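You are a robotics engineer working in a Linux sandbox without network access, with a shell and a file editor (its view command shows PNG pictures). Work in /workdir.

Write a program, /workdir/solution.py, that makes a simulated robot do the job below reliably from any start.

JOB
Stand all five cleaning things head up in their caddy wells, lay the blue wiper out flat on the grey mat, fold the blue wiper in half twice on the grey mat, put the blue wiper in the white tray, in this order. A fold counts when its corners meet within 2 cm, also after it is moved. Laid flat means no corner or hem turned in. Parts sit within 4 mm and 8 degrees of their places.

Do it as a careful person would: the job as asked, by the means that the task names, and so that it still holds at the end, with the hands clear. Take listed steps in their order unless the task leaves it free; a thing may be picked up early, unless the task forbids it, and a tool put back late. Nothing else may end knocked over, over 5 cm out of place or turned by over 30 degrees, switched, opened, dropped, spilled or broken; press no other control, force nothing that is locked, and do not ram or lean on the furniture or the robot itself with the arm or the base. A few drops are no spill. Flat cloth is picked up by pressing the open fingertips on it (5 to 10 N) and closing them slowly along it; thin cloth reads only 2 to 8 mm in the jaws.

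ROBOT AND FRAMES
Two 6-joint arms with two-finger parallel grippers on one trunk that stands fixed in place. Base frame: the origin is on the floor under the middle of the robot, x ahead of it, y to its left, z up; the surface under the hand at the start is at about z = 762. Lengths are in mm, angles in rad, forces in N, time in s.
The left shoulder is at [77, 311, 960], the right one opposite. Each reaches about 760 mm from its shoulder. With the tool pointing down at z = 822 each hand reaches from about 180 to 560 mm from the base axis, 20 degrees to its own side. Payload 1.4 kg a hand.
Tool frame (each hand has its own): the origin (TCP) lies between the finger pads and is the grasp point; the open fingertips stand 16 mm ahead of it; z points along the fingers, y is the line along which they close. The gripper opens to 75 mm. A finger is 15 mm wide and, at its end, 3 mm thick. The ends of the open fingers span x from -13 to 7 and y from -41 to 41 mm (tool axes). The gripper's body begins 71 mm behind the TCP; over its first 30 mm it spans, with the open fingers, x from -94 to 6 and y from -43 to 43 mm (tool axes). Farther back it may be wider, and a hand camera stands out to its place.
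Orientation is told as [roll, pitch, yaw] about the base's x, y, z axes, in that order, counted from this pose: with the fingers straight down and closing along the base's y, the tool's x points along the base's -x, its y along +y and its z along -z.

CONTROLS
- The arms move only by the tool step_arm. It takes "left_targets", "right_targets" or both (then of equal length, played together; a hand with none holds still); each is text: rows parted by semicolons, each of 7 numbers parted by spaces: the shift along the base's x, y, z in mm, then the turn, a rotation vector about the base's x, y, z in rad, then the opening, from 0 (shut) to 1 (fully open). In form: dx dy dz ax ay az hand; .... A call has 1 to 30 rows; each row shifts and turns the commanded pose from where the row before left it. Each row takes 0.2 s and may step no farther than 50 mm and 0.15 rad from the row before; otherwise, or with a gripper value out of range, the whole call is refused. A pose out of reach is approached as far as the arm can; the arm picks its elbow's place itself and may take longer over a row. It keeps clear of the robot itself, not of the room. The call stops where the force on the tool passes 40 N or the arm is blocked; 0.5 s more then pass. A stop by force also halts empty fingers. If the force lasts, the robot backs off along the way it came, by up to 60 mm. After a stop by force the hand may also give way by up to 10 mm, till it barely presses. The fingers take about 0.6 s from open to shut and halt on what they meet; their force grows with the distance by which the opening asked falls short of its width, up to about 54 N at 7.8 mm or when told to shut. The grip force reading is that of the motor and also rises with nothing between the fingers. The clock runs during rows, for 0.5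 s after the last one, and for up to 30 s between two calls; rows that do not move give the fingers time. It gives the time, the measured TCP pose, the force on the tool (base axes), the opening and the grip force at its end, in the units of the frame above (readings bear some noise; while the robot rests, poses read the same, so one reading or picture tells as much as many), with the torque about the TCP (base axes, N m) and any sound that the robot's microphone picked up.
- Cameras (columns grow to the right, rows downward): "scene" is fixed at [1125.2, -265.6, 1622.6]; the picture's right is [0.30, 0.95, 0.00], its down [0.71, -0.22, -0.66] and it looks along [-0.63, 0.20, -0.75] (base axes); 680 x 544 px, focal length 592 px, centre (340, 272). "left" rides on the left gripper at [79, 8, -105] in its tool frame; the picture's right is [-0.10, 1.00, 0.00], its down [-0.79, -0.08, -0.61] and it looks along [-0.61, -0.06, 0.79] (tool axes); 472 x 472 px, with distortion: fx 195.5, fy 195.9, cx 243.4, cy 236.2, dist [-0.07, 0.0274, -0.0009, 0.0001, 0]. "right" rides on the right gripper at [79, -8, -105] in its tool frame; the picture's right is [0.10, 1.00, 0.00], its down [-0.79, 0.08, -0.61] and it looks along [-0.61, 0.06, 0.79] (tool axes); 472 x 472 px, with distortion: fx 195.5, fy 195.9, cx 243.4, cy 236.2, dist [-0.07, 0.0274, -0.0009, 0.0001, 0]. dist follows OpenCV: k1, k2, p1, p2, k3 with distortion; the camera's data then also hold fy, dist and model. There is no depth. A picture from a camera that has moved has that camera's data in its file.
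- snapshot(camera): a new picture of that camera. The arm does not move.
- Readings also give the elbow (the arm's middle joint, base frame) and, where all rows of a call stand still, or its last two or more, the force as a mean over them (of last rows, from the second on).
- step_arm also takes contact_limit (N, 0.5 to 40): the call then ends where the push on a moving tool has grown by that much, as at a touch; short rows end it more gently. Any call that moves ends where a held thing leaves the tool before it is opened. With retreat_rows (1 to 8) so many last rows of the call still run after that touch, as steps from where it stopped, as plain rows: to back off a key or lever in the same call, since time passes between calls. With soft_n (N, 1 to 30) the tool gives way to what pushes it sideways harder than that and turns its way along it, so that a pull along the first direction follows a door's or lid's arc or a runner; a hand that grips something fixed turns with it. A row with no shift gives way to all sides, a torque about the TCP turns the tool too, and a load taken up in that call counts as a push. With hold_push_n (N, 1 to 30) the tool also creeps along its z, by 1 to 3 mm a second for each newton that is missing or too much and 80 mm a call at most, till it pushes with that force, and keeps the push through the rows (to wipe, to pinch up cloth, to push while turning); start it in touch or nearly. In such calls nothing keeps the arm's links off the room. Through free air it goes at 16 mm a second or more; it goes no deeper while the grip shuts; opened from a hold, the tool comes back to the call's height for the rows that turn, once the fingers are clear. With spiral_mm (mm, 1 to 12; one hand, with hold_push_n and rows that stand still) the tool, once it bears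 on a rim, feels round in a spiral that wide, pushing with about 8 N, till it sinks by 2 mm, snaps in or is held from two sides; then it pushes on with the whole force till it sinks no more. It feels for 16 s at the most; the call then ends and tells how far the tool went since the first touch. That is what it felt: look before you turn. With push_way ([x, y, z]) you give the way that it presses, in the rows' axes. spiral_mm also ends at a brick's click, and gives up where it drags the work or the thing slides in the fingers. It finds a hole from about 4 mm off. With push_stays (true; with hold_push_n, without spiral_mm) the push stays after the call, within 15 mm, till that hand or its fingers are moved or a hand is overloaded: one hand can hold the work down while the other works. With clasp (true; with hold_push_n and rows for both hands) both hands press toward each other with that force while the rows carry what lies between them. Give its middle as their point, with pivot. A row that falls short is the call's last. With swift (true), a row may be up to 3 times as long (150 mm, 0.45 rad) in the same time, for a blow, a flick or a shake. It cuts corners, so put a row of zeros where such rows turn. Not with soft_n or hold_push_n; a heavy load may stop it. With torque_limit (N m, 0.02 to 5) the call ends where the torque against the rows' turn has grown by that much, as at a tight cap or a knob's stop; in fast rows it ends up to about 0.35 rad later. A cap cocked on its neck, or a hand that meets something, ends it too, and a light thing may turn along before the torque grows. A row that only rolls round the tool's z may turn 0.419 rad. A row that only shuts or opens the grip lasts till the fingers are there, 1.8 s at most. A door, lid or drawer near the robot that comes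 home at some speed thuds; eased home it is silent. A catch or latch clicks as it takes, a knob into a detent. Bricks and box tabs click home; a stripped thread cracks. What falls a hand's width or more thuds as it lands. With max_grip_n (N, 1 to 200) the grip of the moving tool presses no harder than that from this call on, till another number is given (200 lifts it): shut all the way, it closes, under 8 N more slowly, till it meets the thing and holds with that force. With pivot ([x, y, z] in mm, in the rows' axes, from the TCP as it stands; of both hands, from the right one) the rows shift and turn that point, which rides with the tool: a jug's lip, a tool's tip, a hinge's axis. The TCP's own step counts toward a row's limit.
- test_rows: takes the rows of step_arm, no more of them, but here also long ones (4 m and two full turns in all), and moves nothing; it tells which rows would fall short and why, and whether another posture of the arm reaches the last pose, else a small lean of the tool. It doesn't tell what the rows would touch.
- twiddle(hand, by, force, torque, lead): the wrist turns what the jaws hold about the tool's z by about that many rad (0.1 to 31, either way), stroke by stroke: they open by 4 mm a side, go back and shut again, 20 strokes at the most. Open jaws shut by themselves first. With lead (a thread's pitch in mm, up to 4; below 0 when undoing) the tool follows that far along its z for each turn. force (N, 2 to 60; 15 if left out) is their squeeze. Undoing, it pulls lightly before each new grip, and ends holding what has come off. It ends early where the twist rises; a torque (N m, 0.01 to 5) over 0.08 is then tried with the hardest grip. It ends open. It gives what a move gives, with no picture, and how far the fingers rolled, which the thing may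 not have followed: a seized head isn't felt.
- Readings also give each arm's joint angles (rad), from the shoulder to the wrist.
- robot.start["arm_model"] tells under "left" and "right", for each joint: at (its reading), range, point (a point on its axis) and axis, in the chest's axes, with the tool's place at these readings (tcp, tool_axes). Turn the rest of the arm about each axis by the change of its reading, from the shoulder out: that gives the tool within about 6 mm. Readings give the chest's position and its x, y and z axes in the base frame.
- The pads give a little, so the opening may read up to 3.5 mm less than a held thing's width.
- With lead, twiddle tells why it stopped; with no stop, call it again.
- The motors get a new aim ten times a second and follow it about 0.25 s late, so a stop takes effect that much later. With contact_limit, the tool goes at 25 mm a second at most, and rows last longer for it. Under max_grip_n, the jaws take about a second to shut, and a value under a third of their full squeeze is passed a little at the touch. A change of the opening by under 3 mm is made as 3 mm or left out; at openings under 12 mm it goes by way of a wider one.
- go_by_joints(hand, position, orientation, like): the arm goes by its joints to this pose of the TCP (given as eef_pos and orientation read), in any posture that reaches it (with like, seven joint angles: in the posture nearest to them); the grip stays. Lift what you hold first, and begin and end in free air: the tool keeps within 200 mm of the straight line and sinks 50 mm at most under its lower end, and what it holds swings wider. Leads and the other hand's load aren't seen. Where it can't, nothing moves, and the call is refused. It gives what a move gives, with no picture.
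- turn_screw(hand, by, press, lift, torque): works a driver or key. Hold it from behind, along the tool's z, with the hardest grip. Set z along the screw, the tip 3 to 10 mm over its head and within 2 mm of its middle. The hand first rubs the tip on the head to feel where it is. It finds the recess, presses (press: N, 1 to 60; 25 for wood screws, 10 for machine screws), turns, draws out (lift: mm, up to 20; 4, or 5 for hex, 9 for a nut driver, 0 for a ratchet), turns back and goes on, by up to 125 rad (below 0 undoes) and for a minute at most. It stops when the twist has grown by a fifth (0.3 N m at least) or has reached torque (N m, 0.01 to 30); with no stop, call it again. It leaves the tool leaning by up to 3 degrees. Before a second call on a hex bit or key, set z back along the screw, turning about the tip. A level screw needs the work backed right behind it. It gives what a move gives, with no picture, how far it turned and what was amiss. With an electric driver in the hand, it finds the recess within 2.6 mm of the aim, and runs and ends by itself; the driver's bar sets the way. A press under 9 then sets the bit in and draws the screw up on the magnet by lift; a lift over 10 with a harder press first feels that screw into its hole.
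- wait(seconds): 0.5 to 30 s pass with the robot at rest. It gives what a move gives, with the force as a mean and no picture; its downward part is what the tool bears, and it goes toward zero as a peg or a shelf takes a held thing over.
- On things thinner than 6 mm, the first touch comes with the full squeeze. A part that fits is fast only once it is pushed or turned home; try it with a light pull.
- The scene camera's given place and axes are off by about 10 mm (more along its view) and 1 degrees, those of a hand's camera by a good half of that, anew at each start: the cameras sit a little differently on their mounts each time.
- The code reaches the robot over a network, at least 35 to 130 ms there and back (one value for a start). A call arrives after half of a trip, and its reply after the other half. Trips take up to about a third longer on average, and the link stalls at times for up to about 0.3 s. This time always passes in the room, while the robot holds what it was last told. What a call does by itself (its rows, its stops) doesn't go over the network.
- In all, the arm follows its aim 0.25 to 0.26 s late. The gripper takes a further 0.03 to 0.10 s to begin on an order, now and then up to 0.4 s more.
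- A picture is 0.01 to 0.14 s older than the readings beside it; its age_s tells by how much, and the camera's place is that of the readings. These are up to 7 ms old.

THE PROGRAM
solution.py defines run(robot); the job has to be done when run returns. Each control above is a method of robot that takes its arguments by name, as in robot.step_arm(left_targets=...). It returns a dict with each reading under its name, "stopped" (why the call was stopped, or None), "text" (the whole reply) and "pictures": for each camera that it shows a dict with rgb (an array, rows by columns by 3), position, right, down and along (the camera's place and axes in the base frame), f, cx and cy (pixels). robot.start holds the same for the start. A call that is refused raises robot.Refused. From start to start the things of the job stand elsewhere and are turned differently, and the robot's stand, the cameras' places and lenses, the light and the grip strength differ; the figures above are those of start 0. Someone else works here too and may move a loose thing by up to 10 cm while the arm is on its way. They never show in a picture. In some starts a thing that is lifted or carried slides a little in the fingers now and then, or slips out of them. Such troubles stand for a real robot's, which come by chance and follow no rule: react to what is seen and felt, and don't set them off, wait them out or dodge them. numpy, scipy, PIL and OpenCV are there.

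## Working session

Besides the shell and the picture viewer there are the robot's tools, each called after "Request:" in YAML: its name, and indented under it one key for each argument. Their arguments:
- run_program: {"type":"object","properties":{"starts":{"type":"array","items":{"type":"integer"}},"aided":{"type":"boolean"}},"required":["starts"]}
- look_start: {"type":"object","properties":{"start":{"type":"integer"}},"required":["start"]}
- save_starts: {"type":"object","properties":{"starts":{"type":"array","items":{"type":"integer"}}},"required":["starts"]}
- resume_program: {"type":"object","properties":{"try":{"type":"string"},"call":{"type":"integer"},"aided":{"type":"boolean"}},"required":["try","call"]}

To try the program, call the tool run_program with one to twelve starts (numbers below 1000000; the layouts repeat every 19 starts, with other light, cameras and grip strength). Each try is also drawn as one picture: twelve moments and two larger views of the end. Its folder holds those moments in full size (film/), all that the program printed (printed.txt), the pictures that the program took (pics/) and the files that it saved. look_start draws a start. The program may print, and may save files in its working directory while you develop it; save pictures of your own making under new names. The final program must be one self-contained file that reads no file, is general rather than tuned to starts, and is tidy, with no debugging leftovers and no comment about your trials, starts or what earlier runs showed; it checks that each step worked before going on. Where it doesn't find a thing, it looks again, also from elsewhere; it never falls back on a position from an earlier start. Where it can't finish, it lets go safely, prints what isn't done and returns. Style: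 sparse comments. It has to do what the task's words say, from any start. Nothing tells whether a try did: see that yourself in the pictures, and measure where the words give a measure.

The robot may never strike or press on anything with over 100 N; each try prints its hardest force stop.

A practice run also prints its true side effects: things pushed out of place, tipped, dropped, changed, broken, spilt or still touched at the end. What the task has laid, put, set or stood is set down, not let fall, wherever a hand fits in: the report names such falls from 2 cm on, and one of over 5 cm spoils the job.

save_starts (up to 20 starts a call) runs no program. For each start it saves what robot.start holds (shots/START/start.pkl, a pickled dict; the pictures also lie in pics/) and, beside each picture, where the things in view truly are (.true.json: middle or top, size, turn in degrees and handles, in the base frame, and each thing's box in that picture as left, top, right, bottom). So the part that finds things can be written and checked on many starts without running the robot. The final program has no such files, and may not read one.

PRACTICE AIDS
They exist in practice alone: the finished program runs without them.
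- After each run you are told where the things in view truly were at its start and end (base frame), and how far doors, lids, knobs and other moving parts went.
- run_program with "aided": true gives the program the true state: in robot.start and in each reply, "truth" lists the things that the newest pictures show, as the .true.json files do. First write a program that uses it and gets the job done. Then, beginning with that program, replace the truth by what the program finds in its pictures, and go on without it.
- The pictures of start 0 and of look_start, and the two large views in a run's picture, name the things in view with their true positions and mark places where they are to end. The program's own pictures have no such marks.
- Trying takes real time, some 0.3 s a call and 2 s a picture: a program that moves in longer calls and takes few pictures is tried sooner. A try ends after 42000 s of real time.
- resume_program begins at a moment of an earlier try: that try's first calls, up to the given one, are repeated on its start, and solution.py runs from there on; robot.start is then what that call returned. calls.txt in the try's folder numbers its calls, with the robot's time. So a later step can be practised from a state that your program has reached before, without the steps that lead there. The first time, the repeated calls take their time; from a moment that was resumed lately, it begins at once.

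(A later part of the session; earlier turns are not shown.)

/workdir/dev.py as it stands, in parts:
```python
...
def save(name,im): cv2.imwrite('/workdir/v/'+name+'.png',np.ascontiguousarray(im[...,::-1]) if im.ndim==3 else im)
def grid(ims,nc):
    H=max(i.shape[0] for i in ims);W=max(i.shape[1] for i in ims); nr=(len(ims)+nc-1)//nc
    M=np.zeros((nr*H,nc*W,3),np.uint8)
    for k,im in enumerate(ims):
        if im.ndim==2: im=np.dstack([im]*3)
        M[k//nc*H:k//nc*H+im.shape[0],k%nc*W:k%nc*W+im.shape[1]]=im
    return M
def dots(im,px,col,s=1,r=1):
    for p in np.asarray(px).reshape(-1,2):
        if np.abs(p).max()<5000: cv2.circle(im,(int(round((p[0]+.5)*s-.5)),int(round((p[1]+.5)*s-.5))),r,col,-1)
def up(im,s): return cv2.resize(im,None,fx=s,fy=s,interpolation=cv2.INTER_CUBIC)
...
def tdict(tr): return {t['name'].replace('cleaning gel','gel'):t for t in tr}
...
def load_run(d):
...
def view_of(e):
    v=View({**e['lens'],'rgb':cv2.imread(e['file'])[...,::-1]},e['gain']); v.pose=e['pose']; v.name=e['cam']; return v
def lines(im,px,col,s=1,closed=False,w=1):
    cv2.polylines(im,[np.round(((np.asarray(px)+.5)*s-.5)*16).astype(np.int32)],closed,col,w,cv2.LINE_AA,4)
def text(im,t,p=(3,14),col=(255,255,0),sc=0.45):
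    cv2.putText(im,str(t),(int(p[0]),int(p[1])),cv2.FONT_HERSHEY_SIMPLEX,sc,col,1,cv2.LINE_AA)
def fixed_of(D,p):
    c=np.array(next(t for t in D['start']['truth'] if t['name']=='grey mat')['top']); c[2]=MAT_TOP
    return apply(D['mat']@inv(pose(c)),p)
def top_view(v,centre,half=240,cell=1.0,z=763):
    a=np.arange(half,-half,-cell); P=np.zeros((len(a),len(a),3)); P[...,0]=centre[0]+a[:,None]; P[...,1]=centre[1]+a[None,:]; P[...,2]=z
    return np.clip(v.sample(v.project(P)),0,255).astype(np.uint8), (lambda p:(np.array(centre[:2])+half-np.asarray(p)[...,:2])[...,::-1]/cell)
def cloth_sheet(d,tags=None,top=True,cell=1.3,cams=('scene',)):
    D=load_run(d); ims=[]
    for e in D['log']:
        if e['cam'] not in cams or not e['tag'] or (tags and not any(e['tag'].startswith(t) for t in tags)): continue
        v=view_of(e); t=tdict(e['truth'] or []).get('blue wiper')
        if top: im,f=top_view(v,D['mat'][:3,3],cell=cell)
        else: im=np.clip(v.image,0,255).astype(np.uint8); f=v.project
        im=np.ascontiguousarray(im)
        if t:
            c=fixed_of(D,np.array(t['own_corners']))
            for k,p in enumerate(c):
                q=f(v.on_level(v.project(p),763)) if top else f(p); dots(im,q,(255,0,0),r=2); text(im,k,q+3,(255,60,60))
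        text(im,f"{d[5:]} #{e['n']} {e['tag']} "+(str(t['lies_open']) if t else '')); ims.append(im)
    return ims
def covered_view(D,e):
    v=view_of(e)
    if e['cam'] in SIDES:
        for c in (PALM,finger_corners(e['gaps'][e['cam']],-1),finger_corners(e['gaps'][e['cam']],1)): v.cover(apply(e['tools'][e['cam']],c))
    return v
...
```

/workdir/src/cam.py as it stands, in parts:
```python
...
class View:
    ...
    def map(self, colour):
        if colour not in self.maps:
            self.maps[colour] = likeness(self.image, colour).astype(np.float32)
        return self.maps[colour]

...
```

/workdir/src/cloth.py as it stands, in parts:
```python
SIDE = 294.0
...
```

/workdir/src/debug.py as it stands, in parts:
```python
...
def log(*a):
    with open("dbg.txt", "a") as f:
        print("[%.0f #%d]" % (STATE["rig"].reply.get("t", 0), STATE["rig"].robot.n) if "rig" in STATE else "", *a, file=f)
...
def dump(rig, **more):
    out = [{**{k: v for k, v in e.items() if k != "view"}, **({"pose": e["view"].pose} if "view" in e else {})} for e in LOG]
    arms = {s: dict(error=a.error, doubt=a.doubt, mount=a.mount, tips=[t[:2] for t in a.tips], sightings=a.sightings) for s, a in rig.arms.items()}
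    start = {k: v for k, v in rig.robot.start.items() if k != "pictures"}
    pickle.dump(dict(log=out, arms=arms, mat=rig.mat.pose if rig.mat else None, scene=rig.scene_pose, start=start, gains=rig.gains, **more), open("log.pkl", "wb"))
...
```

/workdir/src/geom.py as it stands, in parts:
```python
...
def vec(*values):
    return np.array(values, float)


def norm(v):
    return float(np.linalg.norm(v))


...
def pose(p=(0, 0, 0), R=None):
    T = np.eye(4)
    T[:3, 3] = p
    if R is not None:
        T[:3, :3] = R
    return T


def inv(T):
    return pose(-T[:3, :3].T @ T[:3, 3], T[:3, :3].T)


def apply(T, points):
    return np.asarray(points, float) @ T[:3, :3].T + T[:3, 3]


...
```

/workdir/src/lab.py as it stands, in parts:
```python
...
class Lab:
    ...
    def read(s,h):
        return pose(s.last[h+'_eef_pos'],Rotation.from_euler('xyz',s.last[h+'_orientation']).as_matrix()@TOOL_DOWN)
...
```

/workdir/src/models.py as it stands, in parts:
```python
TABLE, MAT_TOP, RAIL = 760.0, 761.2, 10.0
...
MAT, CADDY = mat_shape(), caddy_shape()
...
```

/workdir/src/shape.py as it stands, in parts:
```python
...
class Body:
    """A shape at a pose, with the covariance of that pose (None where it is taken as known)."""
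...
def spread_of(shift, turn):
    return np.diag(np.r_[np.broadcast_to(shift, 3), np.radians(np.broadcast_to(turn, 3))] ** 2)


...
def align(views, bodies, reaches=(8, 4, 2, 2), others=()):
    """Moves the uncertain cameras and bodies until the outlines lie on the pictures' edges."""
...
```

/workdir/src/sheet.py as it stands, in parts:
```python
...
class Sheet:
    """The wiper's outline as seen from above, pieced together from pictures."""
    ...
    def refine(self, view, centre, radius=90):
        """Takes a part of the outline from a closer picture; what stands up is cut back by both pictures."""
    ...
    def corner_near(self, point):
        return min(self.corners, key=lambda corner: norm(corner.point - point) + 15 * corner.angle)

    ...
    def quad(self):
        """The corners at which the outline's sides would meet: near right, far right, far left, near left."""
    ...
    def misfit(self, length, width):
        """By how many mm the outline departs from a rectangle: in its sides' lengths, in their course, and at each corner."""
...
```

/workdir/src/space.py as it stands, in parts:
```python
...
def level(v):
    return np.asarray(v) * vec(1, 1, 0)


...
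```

```bash
cd /workdir && cat > t_u.py <<'EOF'
exec(open('dev.py').read())
ims=[]
for r,n in ((57,434),(69,384),(74,313),(74,559),(63,807),(64,311),(71,315),(73,355)):
    D=load_run(f'runs/107_start{r}'); e=next(e for e in D['log'] if e['n']==n); v=covered_view(D,e)
    mat=Body(MAT,D['mat']); told=v.pose; v.spread=spread_of(4,1.2); align([v],[mat],(8,5,3,2,2))
    T0=e['tools']['right']; T=v.pose@inv(told)@T0; g=e['gaps']['right']
    s=-1 if T[2,1]>0 else 1
    f=lambda T:np.array([apply(T,vec(x,s*(g/2+t),z))[2]-MAT_TOP for x,t,z in ((6,3,16),(-8,3,15),(-94,27,-58),(6,27,-58))]).round(1)
    print(r,n,'found %.0f'%mat.found,'model',f(T0),'pitch %.2f'%np.arcsin(-T0[2,2]),'roll %.2f'%T0[2,0],'| seen',f(T),'pitch %.2f'%np.arcsin(-T[2,2]),'roll %.2f'%T[2,0])
    im=np.clip(v.image**.7*5.5,0,255).astype(np.uint8); im=np.rot90(im[60:330,80:300],1); im=np.ascontiguousarray(up(im,1.5)); text(im,f'{r} {n}'); ims.append(im)
save('a',grid(ims,4))
EOF
python3 t_u.py; for s in 57:43 69:38 74:31 64:3[01]; do echo $s; grep -E "^#${s#*:}[0-9] " runs/107_start${s%:*}/trace.txt | sed -n 1,7p | cut -c1-150; done
```

```text
57 434 found 36 model [-4.9 -4.6  1.7  2.1] pitch 0.40 roll 0.00 | seen [-1.5 -1.1  5.6  5. ] pitch 0.40 roll -0.01
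69 384 found 46 model [-4.7 -4.4  2.4  2.9] pitch 0.41 roll 0.00 | seen [0.6 1.1 8.1 7.2] pitch 0.40 roll -0.01
74 313 found 41 model [0.5 1.  7.1 6.8] pitch 0.39 roll -0.00 | seen [0.  0.5 7.1 6.4] pitch 0.40 roll -0.01
74 559 found 37 model [0.2 0.7 7.4 6.6] pitch 0.40 roll -0.01 | seen [0.3 0.8 7.9 6.6] pitch 0.39 roll -0.01
63 807 found 39 model [0.1 0.5 4.9 4.9] pitch 0.38 roll 0.00 | seen [0.5 0.9 5.8 5.2] pitch 0.37 roll -0.01
64 311 found 76 model [0.2 0.7 6.7 6.1] pitch 0.39 roll -0.01 | seen [0.4 1.  7.3 6.1] pitch 0.39 roll -0.01
71 315 found 72 model [0.7 1.2 7.7 6.9] pitch 0.39 roll -0.01 | seen [0.5 1.1 7.8 6.4] pitch 0.39 roll -0.01
73 355 found 50 model [1.3 1.7 7.5 7.1] pitch 0.39 roll -0.00 | seen [0.2 0.7 7.1 6. ] pitch 0.39 roll -0.01
57:43
#430 740.1 r n15 d [ 116.3  395.4 -145.7] lag [-1.3  0.4  1. ] q [-0.11, 0.19, -0.43, 0.62, -1.12, 0.12] F [ 1.6  0.  -0.3]  
#431 741.3 r n2 d [  0.2   0.4 -36.7] lag [3.2 0.7 1.2] q [-0.16, 0.31, -0.93, 0.43, -0.54, 0.07] F [-0.5  0.   1.6]  
#432 742.1 r n1 d [3.2 0.8 0. ] lag [2.  0.8 0.4] q [-0.07, 0.33, -0.8, 0.53, -0.46, 0.17] F [-0.3  1.6  0. ]  
#433 746.6 r n19 d [ 22.9 101.4 -12.2] lag [-0.7  3.6 -3.8] q [0.42, 0.68, -0.99, 1.08, 0.02, -0.0] F [ 1.  -2.2  1.4]  
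#435 748.8 r n7 d [-3.1 -9.7 -8.1] lag [1.9 0.9 1.9] q [-0.11, 0.0, -0.62, 0.48, -0.42, -0.08] F [ 2.5  1.5 -0.1]  
#436 749.7 r n1 d [ 0.  -0.1 -0. ] lag [2.9 0.3 2.4] q [-0.24, -0.03, -0.63, 0.37, -0.44, -0.1] F [0.9 0.4 0.4]  
#438 756.3 r n29 d [ 190.8 -299.6   19.5] lag [ 2.8 -0.6  0.5] q [-0.08, 0.67, -1.37, 0.81, -0.5, -0.06] F [-1.1  0.8  0.3]  
69:38
#381 722.0 r n17 d [  95.1  494.4 -142. ] lag [-1.9 -0.6 -3.3] q [-0.11, 0.73, 0.12, -0.74, -0.69, -0.16] F [-0.2  0.3  1.7]  
#382 722.9 r n2 d [  0.2   0.6 -37.3] lag [ 0.2  1.  -0.7] q [-0.07, 0.58, -0.5, -0.32, -0.68, -0.12] F [-2.7 -1.   2.1]  
#383 727.3 r n19 d [ 32.6  96.8 -18.9] lag [-2.5  1.1 -7. ] q [0.31, 0.92, -0.22, -0.09, 0.23, 0.18] F [-2.2 -2.5  1.5]  
#385 729.4 r n7 d [-0.7 -7.6 -4.8] lag [ 1.4 -0.6  0.4] q [-0.17, -0.1, -0.21, 0.43, -0.16, -0.6] F [1.  1.3 0.4]  
#386 730.2 r n1 d [ 0.  -0.1 -0.1] lag [ 1.5 -0.7  0.6] q [-0.22, -0.08, -0.27, 0.44, -0.33, -0.64] F [ 0.6 -0.1  0. ]  
#388 736.1 r n26 d [ 148.2 -274.5   15.8] lag [ 1.  -0.7 -1.8] q [-0.08, 0.52, -0.85, 0.9, -0.25, -0.97] F [ 0.7  0.  -0.2]  
74:31
#310 563.6 r n2 d [ -0.4  -0.  -37.8] lag [2.2 2.1 0.3] q [0.22, 0.29, -0.66, 0.08, 0.06, 0.34] F [-0.2  0.2  2.6]  
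#311 564.4 r n1 d [2.2 2.1 0.1] lag [1.  2.4 0. ] q [0.33, 0.19, -0.48, 0.17, 0.19, 0.4] F [-1.9  0.3  2.5]  
#312 568.8 r n19 d [ 19.2 102.3 -14.8] lag [-5.8  4.  -8.7] q [0.86, 1.09, -0.4, 0.64, 0.38, 0.05] F [ 0.4 -2.7  2.2]  
#314 570.9 r n7 d [ -2.3 -11.9  -8.4] lag [ 0.1 -0.6 -0.8] q [-0.05, 0.05, 0.04, 0.05, 0.1, -0.05] F [ 1.1  1.6 -0.5]  
#315 571.7 r n1 d [0.  0.1 0. ] lag [ 1.1 -0.   0. ] q [-0.06, 0.05, -0.19, 0.14, 0.06, -0.01] F [-0.1  0.4 -0.3]  
#317 577.8 r n27 d [ 171.9 -284.8   23.3] lag [-0.2  0.2 -1.1] q [0.02, 0.21, -0.16, 0.17, -0.08, -0.12] F [-0.8  0.2  1.7]  
#319 579.7 r n6 d [ 12.2 -90.6  -6.1] lag [ 0.4  0.7 -0.5] q [0.09, -0.06, 0.32, -0.71, 0.02, 0.06] F [-2.7  2.4  1.7]  
64:3[01]
#300 566.0 r n30 d [-8.9 81.2 34.2] lag [-0.8 -1.1  0.3] q [0.1, 0.12, -0.28, 0.6, 0.4, -0.04] F [-3.3 -3.7 -0.1]  
#301 570.8 r n21 d [-27.2 173.4 -32.8] lag [-3.1  0.6  1.2] q [0.25, -0.83, 1.36, -0.5, -0.12, -0.03] F [3.6 4.5 0.1]  
#303 572.5 r n5 d [-5.6 28.7 13.1] lag [-2.7 -1.4 -1.3] q [0.2, -1.09, 2.4, -1.14, 0.22, -0.2] F [-3.2 -6.  -0.6]  
#304 573.9 r n4 d [-0.2 -1.6 60.1] lag [-1.7 -0.9  7.2] q [0.15, -1.67, 1.79, -0.6, 0.21, -0.25] F [ 4.1  5.5 -0.4]  
#305 579.2 r n23 d [-165.4 -643.8  130. ] lag [-1.9  0.2  2.6] q [-0.38, -0.27, -0.36, 0.65, -0.48, -0.83] F [ 3.2 -0.9  0.4]  
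#308 584.2 r n17 d [ 144.3  472.3 -153.8] lag [-1.9 -0.8  0.4] q [-0.03, -0.25, 0.5, -0.22, -0.14, 0.23] F [ 0.8 -0.5  0. ]  
#309 585.3 r n2 d [ -0.1   0.3 -37.9] lag [-0.4  0.1  1.1] q [0.01, -0.16, 0.11, -0.12, -0.1, -0.1] F [-1.4 -0.8  1. ]  
```

View /workdir/v/a.png

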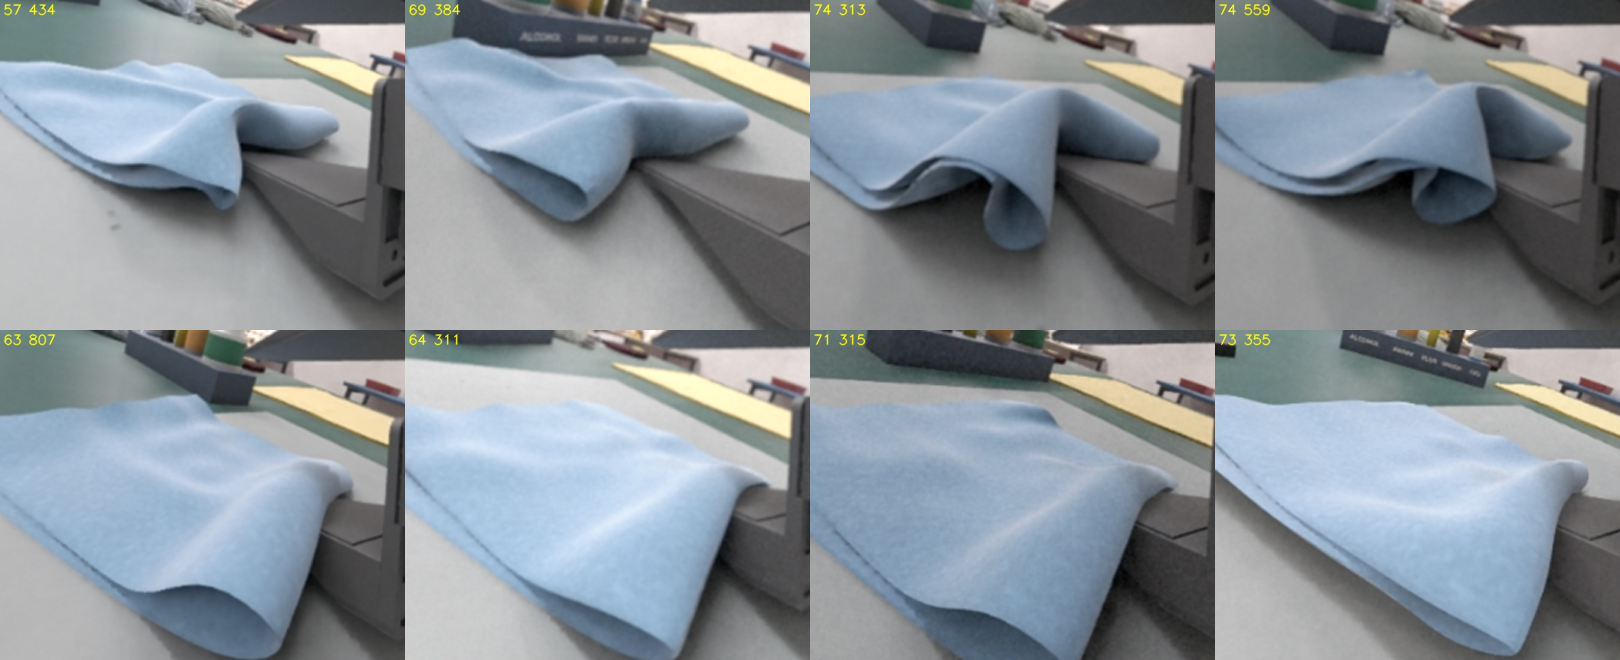

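```bash
cd /workdir; sed -n '/#263\]/,/#365\]/p' runs/107_start57/dbg.txt | grep -E 'pressed|lifted|refined' | cut -c1-100; W=300 python3 cv.py 6 260 107_57:263-292,336-352/survey,hover,lifted 107_58:334-366/hover,lifted 107_68:294-358/survey,opened,lifted,down
```

```text
[472 #267] refined [array([-0.3, -0.3,  0. ]), array([1.4, 0.3, 0. ])]
[477 #270] pressed right [-0.1  1.  -0. ] [ 0.6 -1.1  7.5]
[477 #270] pressed left [0.1 0.1 2. ] [ 2.5 -1.9  9.5]
[483 #274] lifted right GAP 0.0
[483 #275] lifted left GAP 1.8
[486 #278] refined [array([-1. ,  0.8,  0. ])]
[489 #280] pressed right [-0.3  0.4 -0.5] [ 0.2 -0.4  7.5]
[494 #284] lifted right GAP 0.0
[496 #287] refined [array([-3.4, -7.3,  0. ])]
[500 #289] pressed right [ 0.3  2.2 -0.6] [ 1.8 -0.9 11.3]
[505 #293] lifted right GAP 0.0
[524 #303] refined [array([-0.2,  0.4,  0. ]), array([ 3.6, -1.5,  0. ])]
[530 #307] pressed right [ 0.3 -0.2 -0.2] [-0.3 -1.1  9. ]
[530 #307] pressed left [ 0.2 -1.3  1.9] [-1.8  1.5  8.4]
[535 #311] lifted right GAP 0.0
[535 #312] lifted left GAP 1.6
[538 #315] refined [array([1. , 0.2, 0. ])]
[541 #317] pressed right [ 0.3  0.1 -0.1] [ 0.6  0.1 10. ]
[545 #321] lifted right GAP 0.0
[548 #324] refined [array([-6.7, -8.2,  0. ])]
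[552 #326] pressed right [ 0.3  0.1 -0.5] [ 0.7 -0.3  8. ]
[556 #330] lifted right GAP 0.0
[575 #340] refined [array([0.1, 0.4, 0. ]), array([-2.4, -1.4,  0. ])]
[580 #343] pressed right [-0.4 -0.5 -1.7] [ 0.5 -0.5  8.9]
[580 #343] pressed left [ 1.5 -1.5  2.6] [ 2.8 -2.4  9.1]
[586 #347] lifted right GAP 1.9
[586 #348] lifted left GAP 1.8
```

View /workdir/v/a.png

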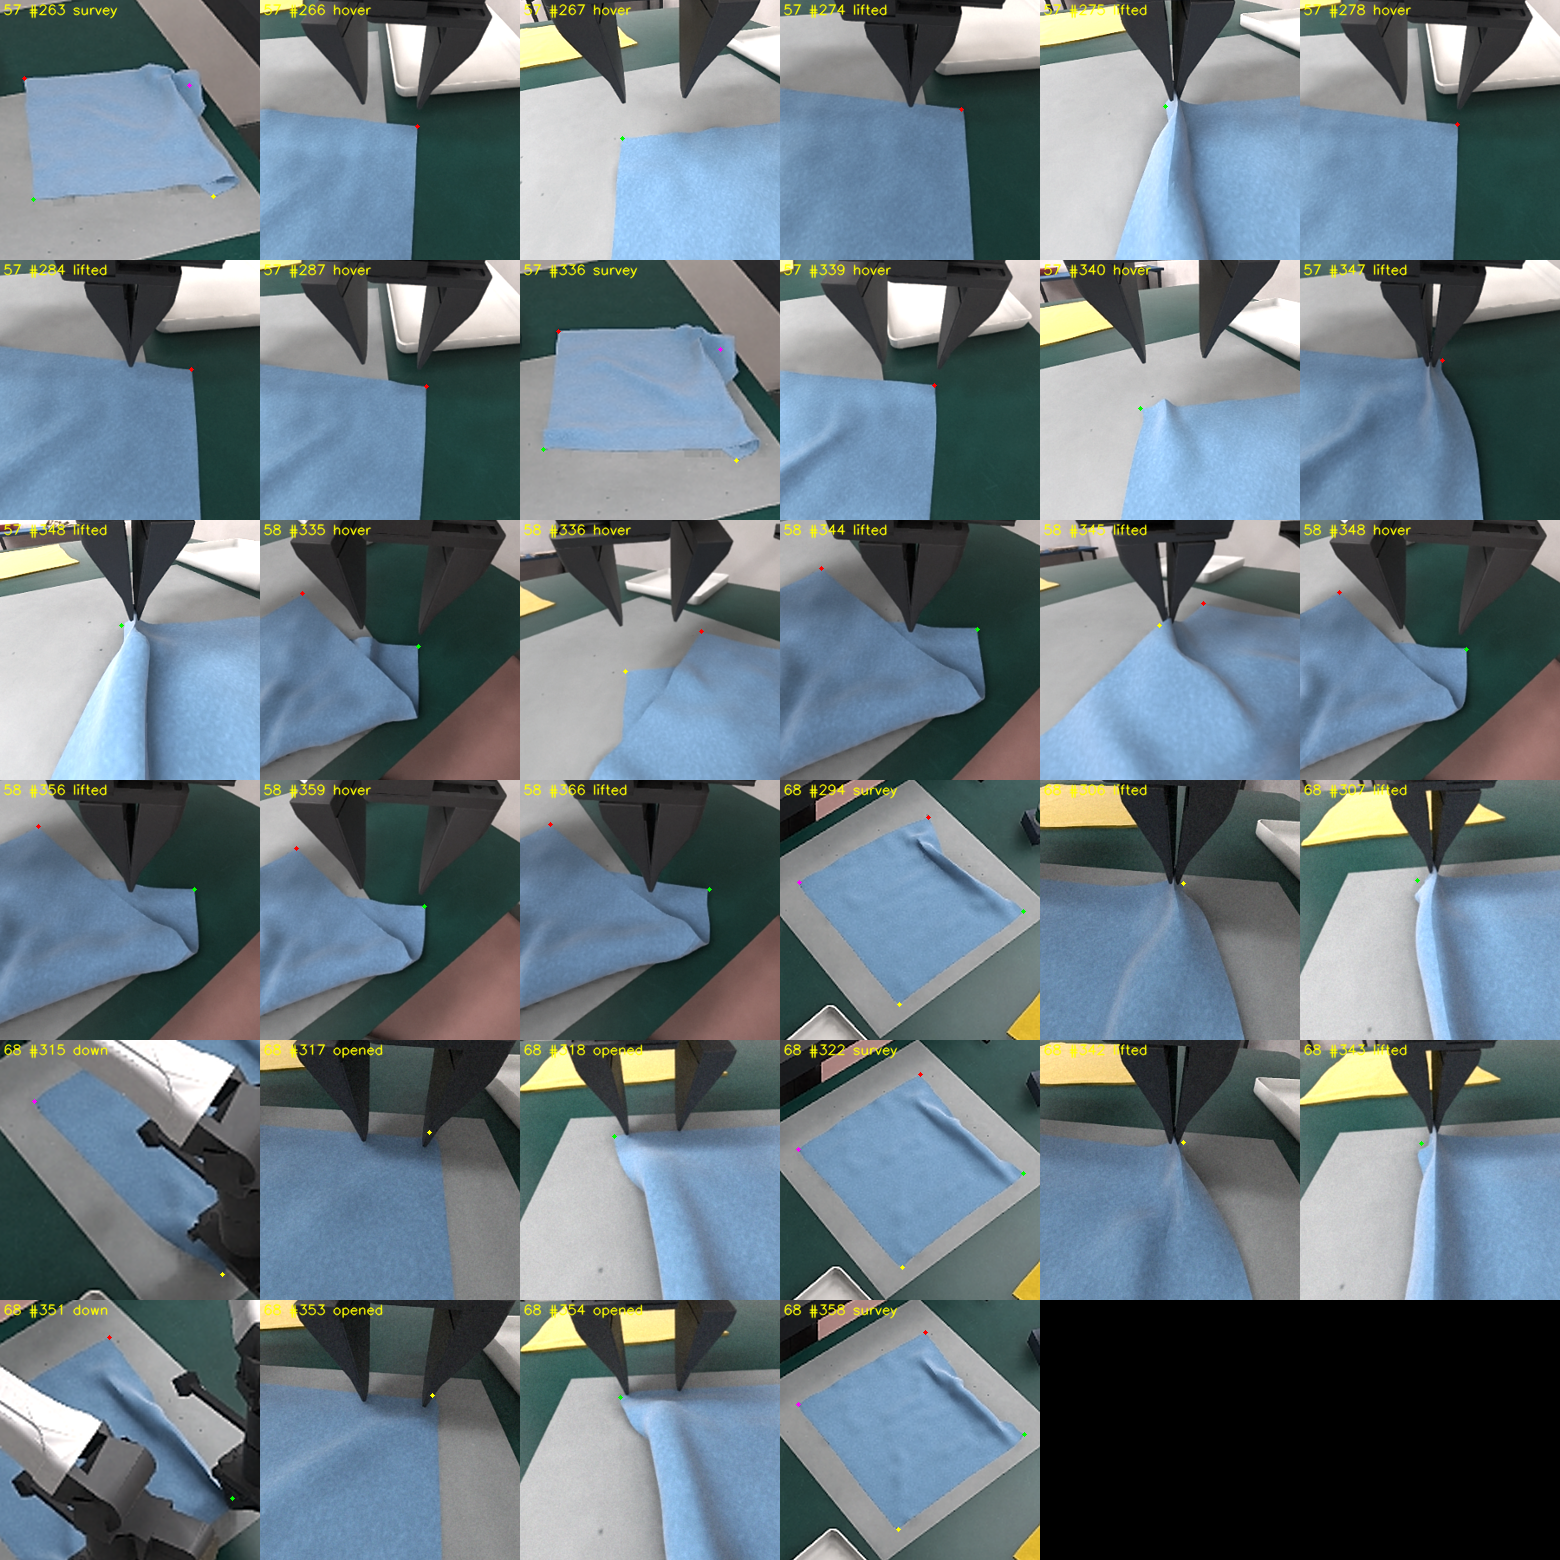

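```bash
cd /workdir && cat > t_c.py <<'EOF'
# top views of examined corners
exec(open('dev.py').read())
ims=[]
for a in sys.argv[1:]:
    r,rg=a.split(':'); D=load_run('runs/'+r.replace('_','_start')); lo,hi=map(int,rg.split('-')); S=None
    for e in D['log']:
        if not lo<=e['n']<=hi: continue
        if e['cam']=='scene' and e['tag']=='survey': S=Sheet(view_of(e)); Q=sorted(S.quad(),key=lambda c:-c[0]); own=fixed_of(D,np.array(tdict(e['truth'])['blue wiper']['own_corners']))
        elif e['tag']=='examine' and S.area>.85*SIDE**2:
            v=covered_view(D,e); c=Q.pop(0); S.refine(v,c,130); c2=c+25*np.sign(level(S.middle-c))
            im,f=top_view(v,c2,55,.5); im=np.ascontiguousarray(im); lines(im,f(S.quad()),(255,255,0),closed=True); dots(im,f(own),(255,0,0),r=2)
            k=np.linalg.norm(own-c,axis=1).argmin(); text(im,f"{r[4:]} #{e['n']} z{own[k,2]-762:.0f}"); ims.append(im)
save('a',grid(ims,8))
EOF
python3 t_c.py 107_66:259-270 107_64:258-270 107_69:313-324 107_57:365-376 107_63:653-664 107_63:737-748 107_66:344-355 107_68:456-466 107_58:536-545 107_73:302-312
```

```text
(no output)
```

View /workdir/v/a.png

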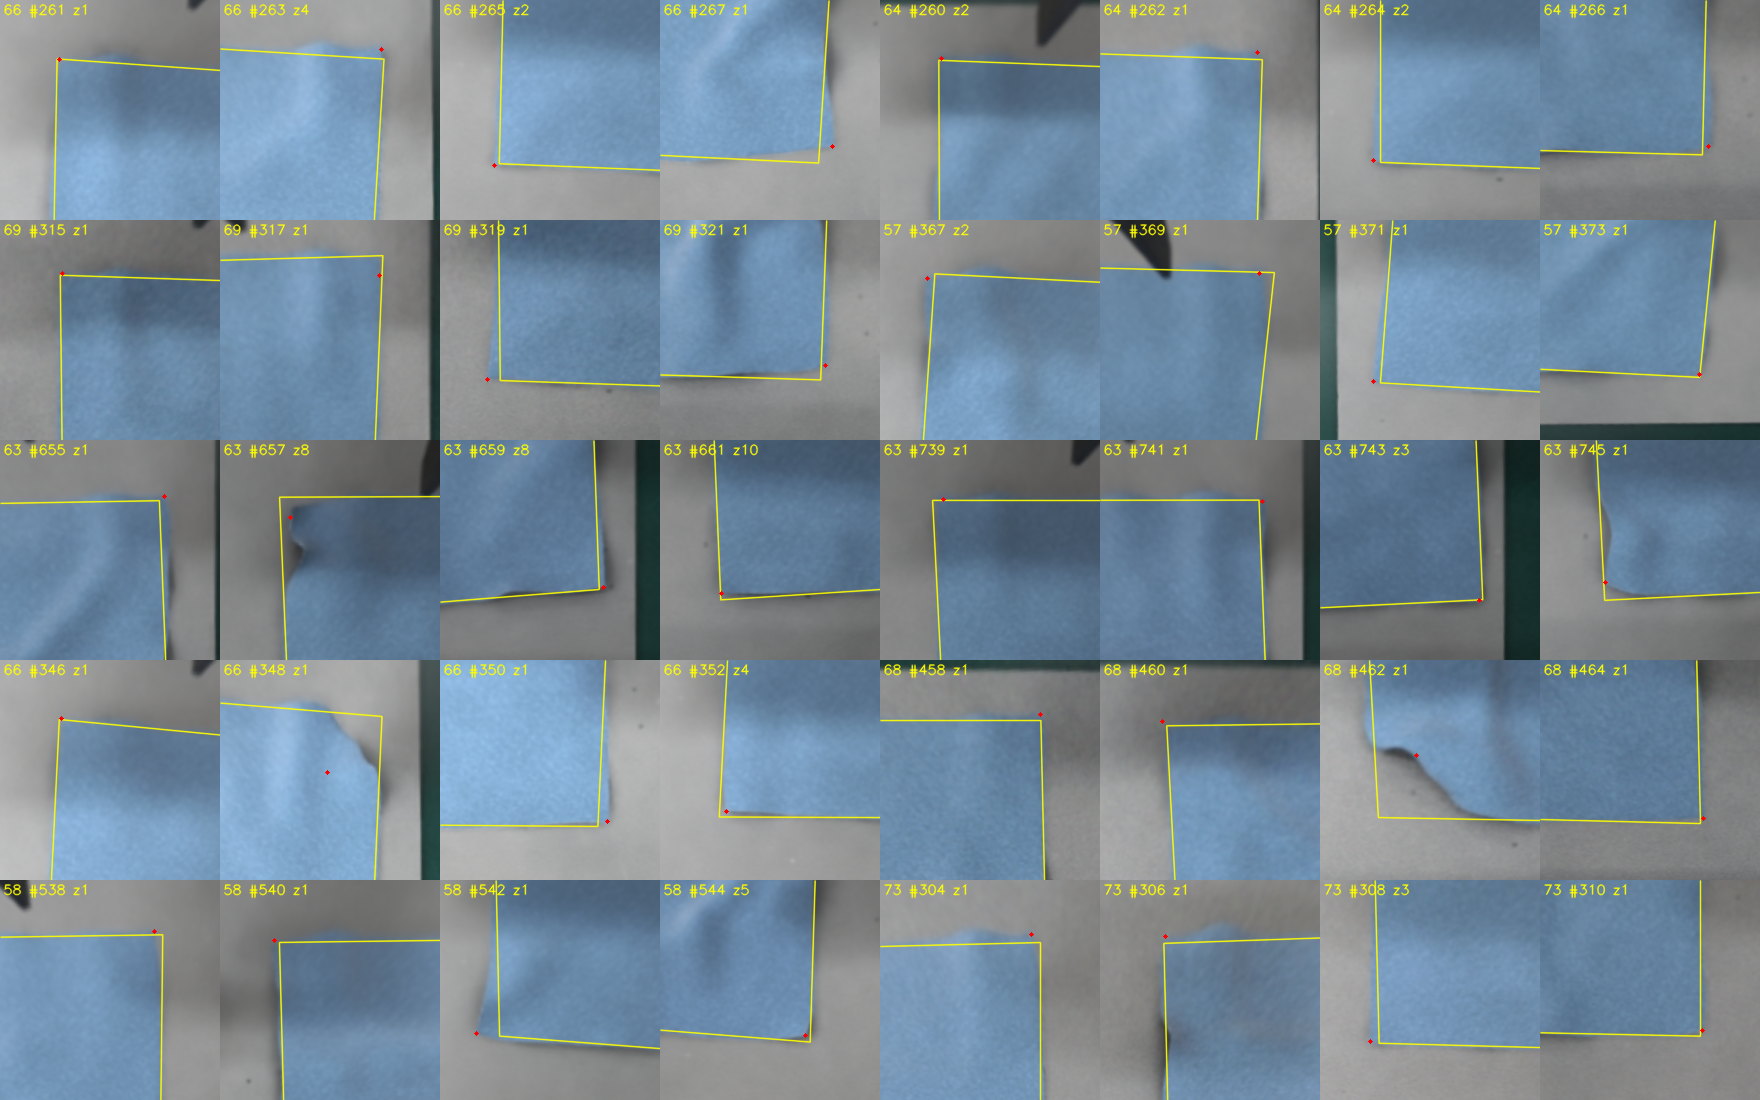

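```bash
cd /workdir && cat > t_c2.py <<'EOF'
# corner angle after close looks vs truth, over many runs
exec(open('dev.py').read())
rows=[]
for d in sorted(glob.glob('runs/*_start*')):
    if not os.path.exists(d+'/log.pkl') or not os.path.exists(d+'/dbg.txt') or 'flaws' not in open(d+'/dbg.txt').read(): continue
    try: D=load_run(d)
    except Exception as x: continue
    S=None
    for e in D['log']:
        try:
            if e['cam']=='scene' and e['tag']=='survey': last=e; S=None
            elif e['tag']=='examine':
                if S is None:
                    S=Sheet(view_of(last)); Q=sorted(S.quad(),key=lambda c:-c[0]); own=fixed_of(D,np.array(tdict(last['truth'])['blue wiper']['own_corners'])); b0=S.misfit(SIDE,SIDE)[2]; Q0=S.quad(); a0=[S.corner_near(c).angle for c in Q0]
                if S.area<.85*SIDE**2 or not Q: continue
                v=covered_view(D,e); c=Q.pop(0); S.refine(v,c,130); j=np.linalg.norm(Q0-c,axis=1).argmin(); c=S.quad()[j]; k=np.linalg.norm(own-c,axis=1).argmin()
                c2=c+18*np.sign(level(S.middle-c)); im,f=top_view(v,c2,40,.5); im=np.ascontiguousarray(im); dots(im,f(own),(255,0,0),r=2)
                r=(S.corner_near(c).angle,a0[j],S.misfit(SIDE,SIDE)[2][j],b0[j],norm((own[k]-c)[:2]),own[k,2]-762)
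                text(im,'%.2f %.2f b%.0f %.0f'%r[:4],sc=.4); text(im,'m%.0f z%.0f'%r[4:],(3,155),sc=.4); rows.append((r,im))
        except Exception as x: pass
pickle.dump(rows,open('corners.pkl','wb'))
rows.sort(key=lambda r:r[0][0]); a=np.array([r[0] for r in rows]); print(len(a),np.histogram(a[:,0],np.arange(1.3,2.6,.1)))
sel=[r[1] for r in rows if (r[0][0]>1.78 or r[0][4]>12) and r[0][2]<17]; print(len(sel)); save('a',grid(sel[::max(1,len(sel)//66+ (len(sel)>66))][:66],11))
EOF
time python3 t_c2.py
```

```text
192 (array([ 0,  0, 10, 59, 58, 45,  7,  5,  2,  1,  2,  3]), array([1.3, 1.4, 1.5, 1.6, 1.7, 1.8, 1.9, 2. , 2.1, 2.2, 2.3, 2.4, 2.5]))
67
real	0m15.365s
user	0m14.205s
sys	0m1.371s
```

View /workdir/v/a.png

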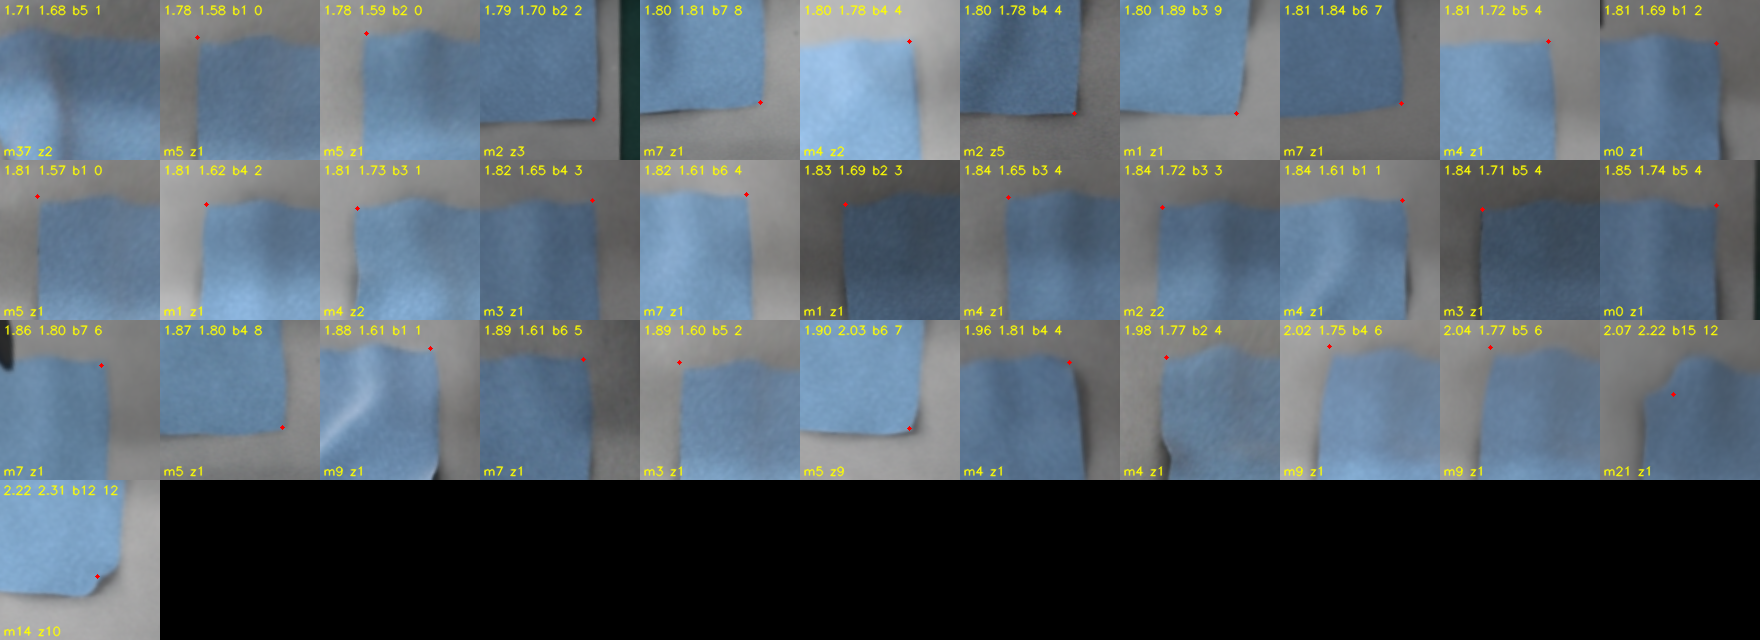

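```bash
cd /workdir && python3 - <<'EOF'
exec(open('dev.py').read())
rows=pickle.load(open('corners.pkl','rb')); rows.sort(key=lambda r:r[0][0]+r[0][1])
sel=[r[1] for r in rows if (r[0][0]+r[0][1]>3.74 or r[0][4]>11 or min(r[0][2:4])>7.5)]; print(len(sel)); save('a',grid(sel[:44],11))
EOF
```

```text
32
```

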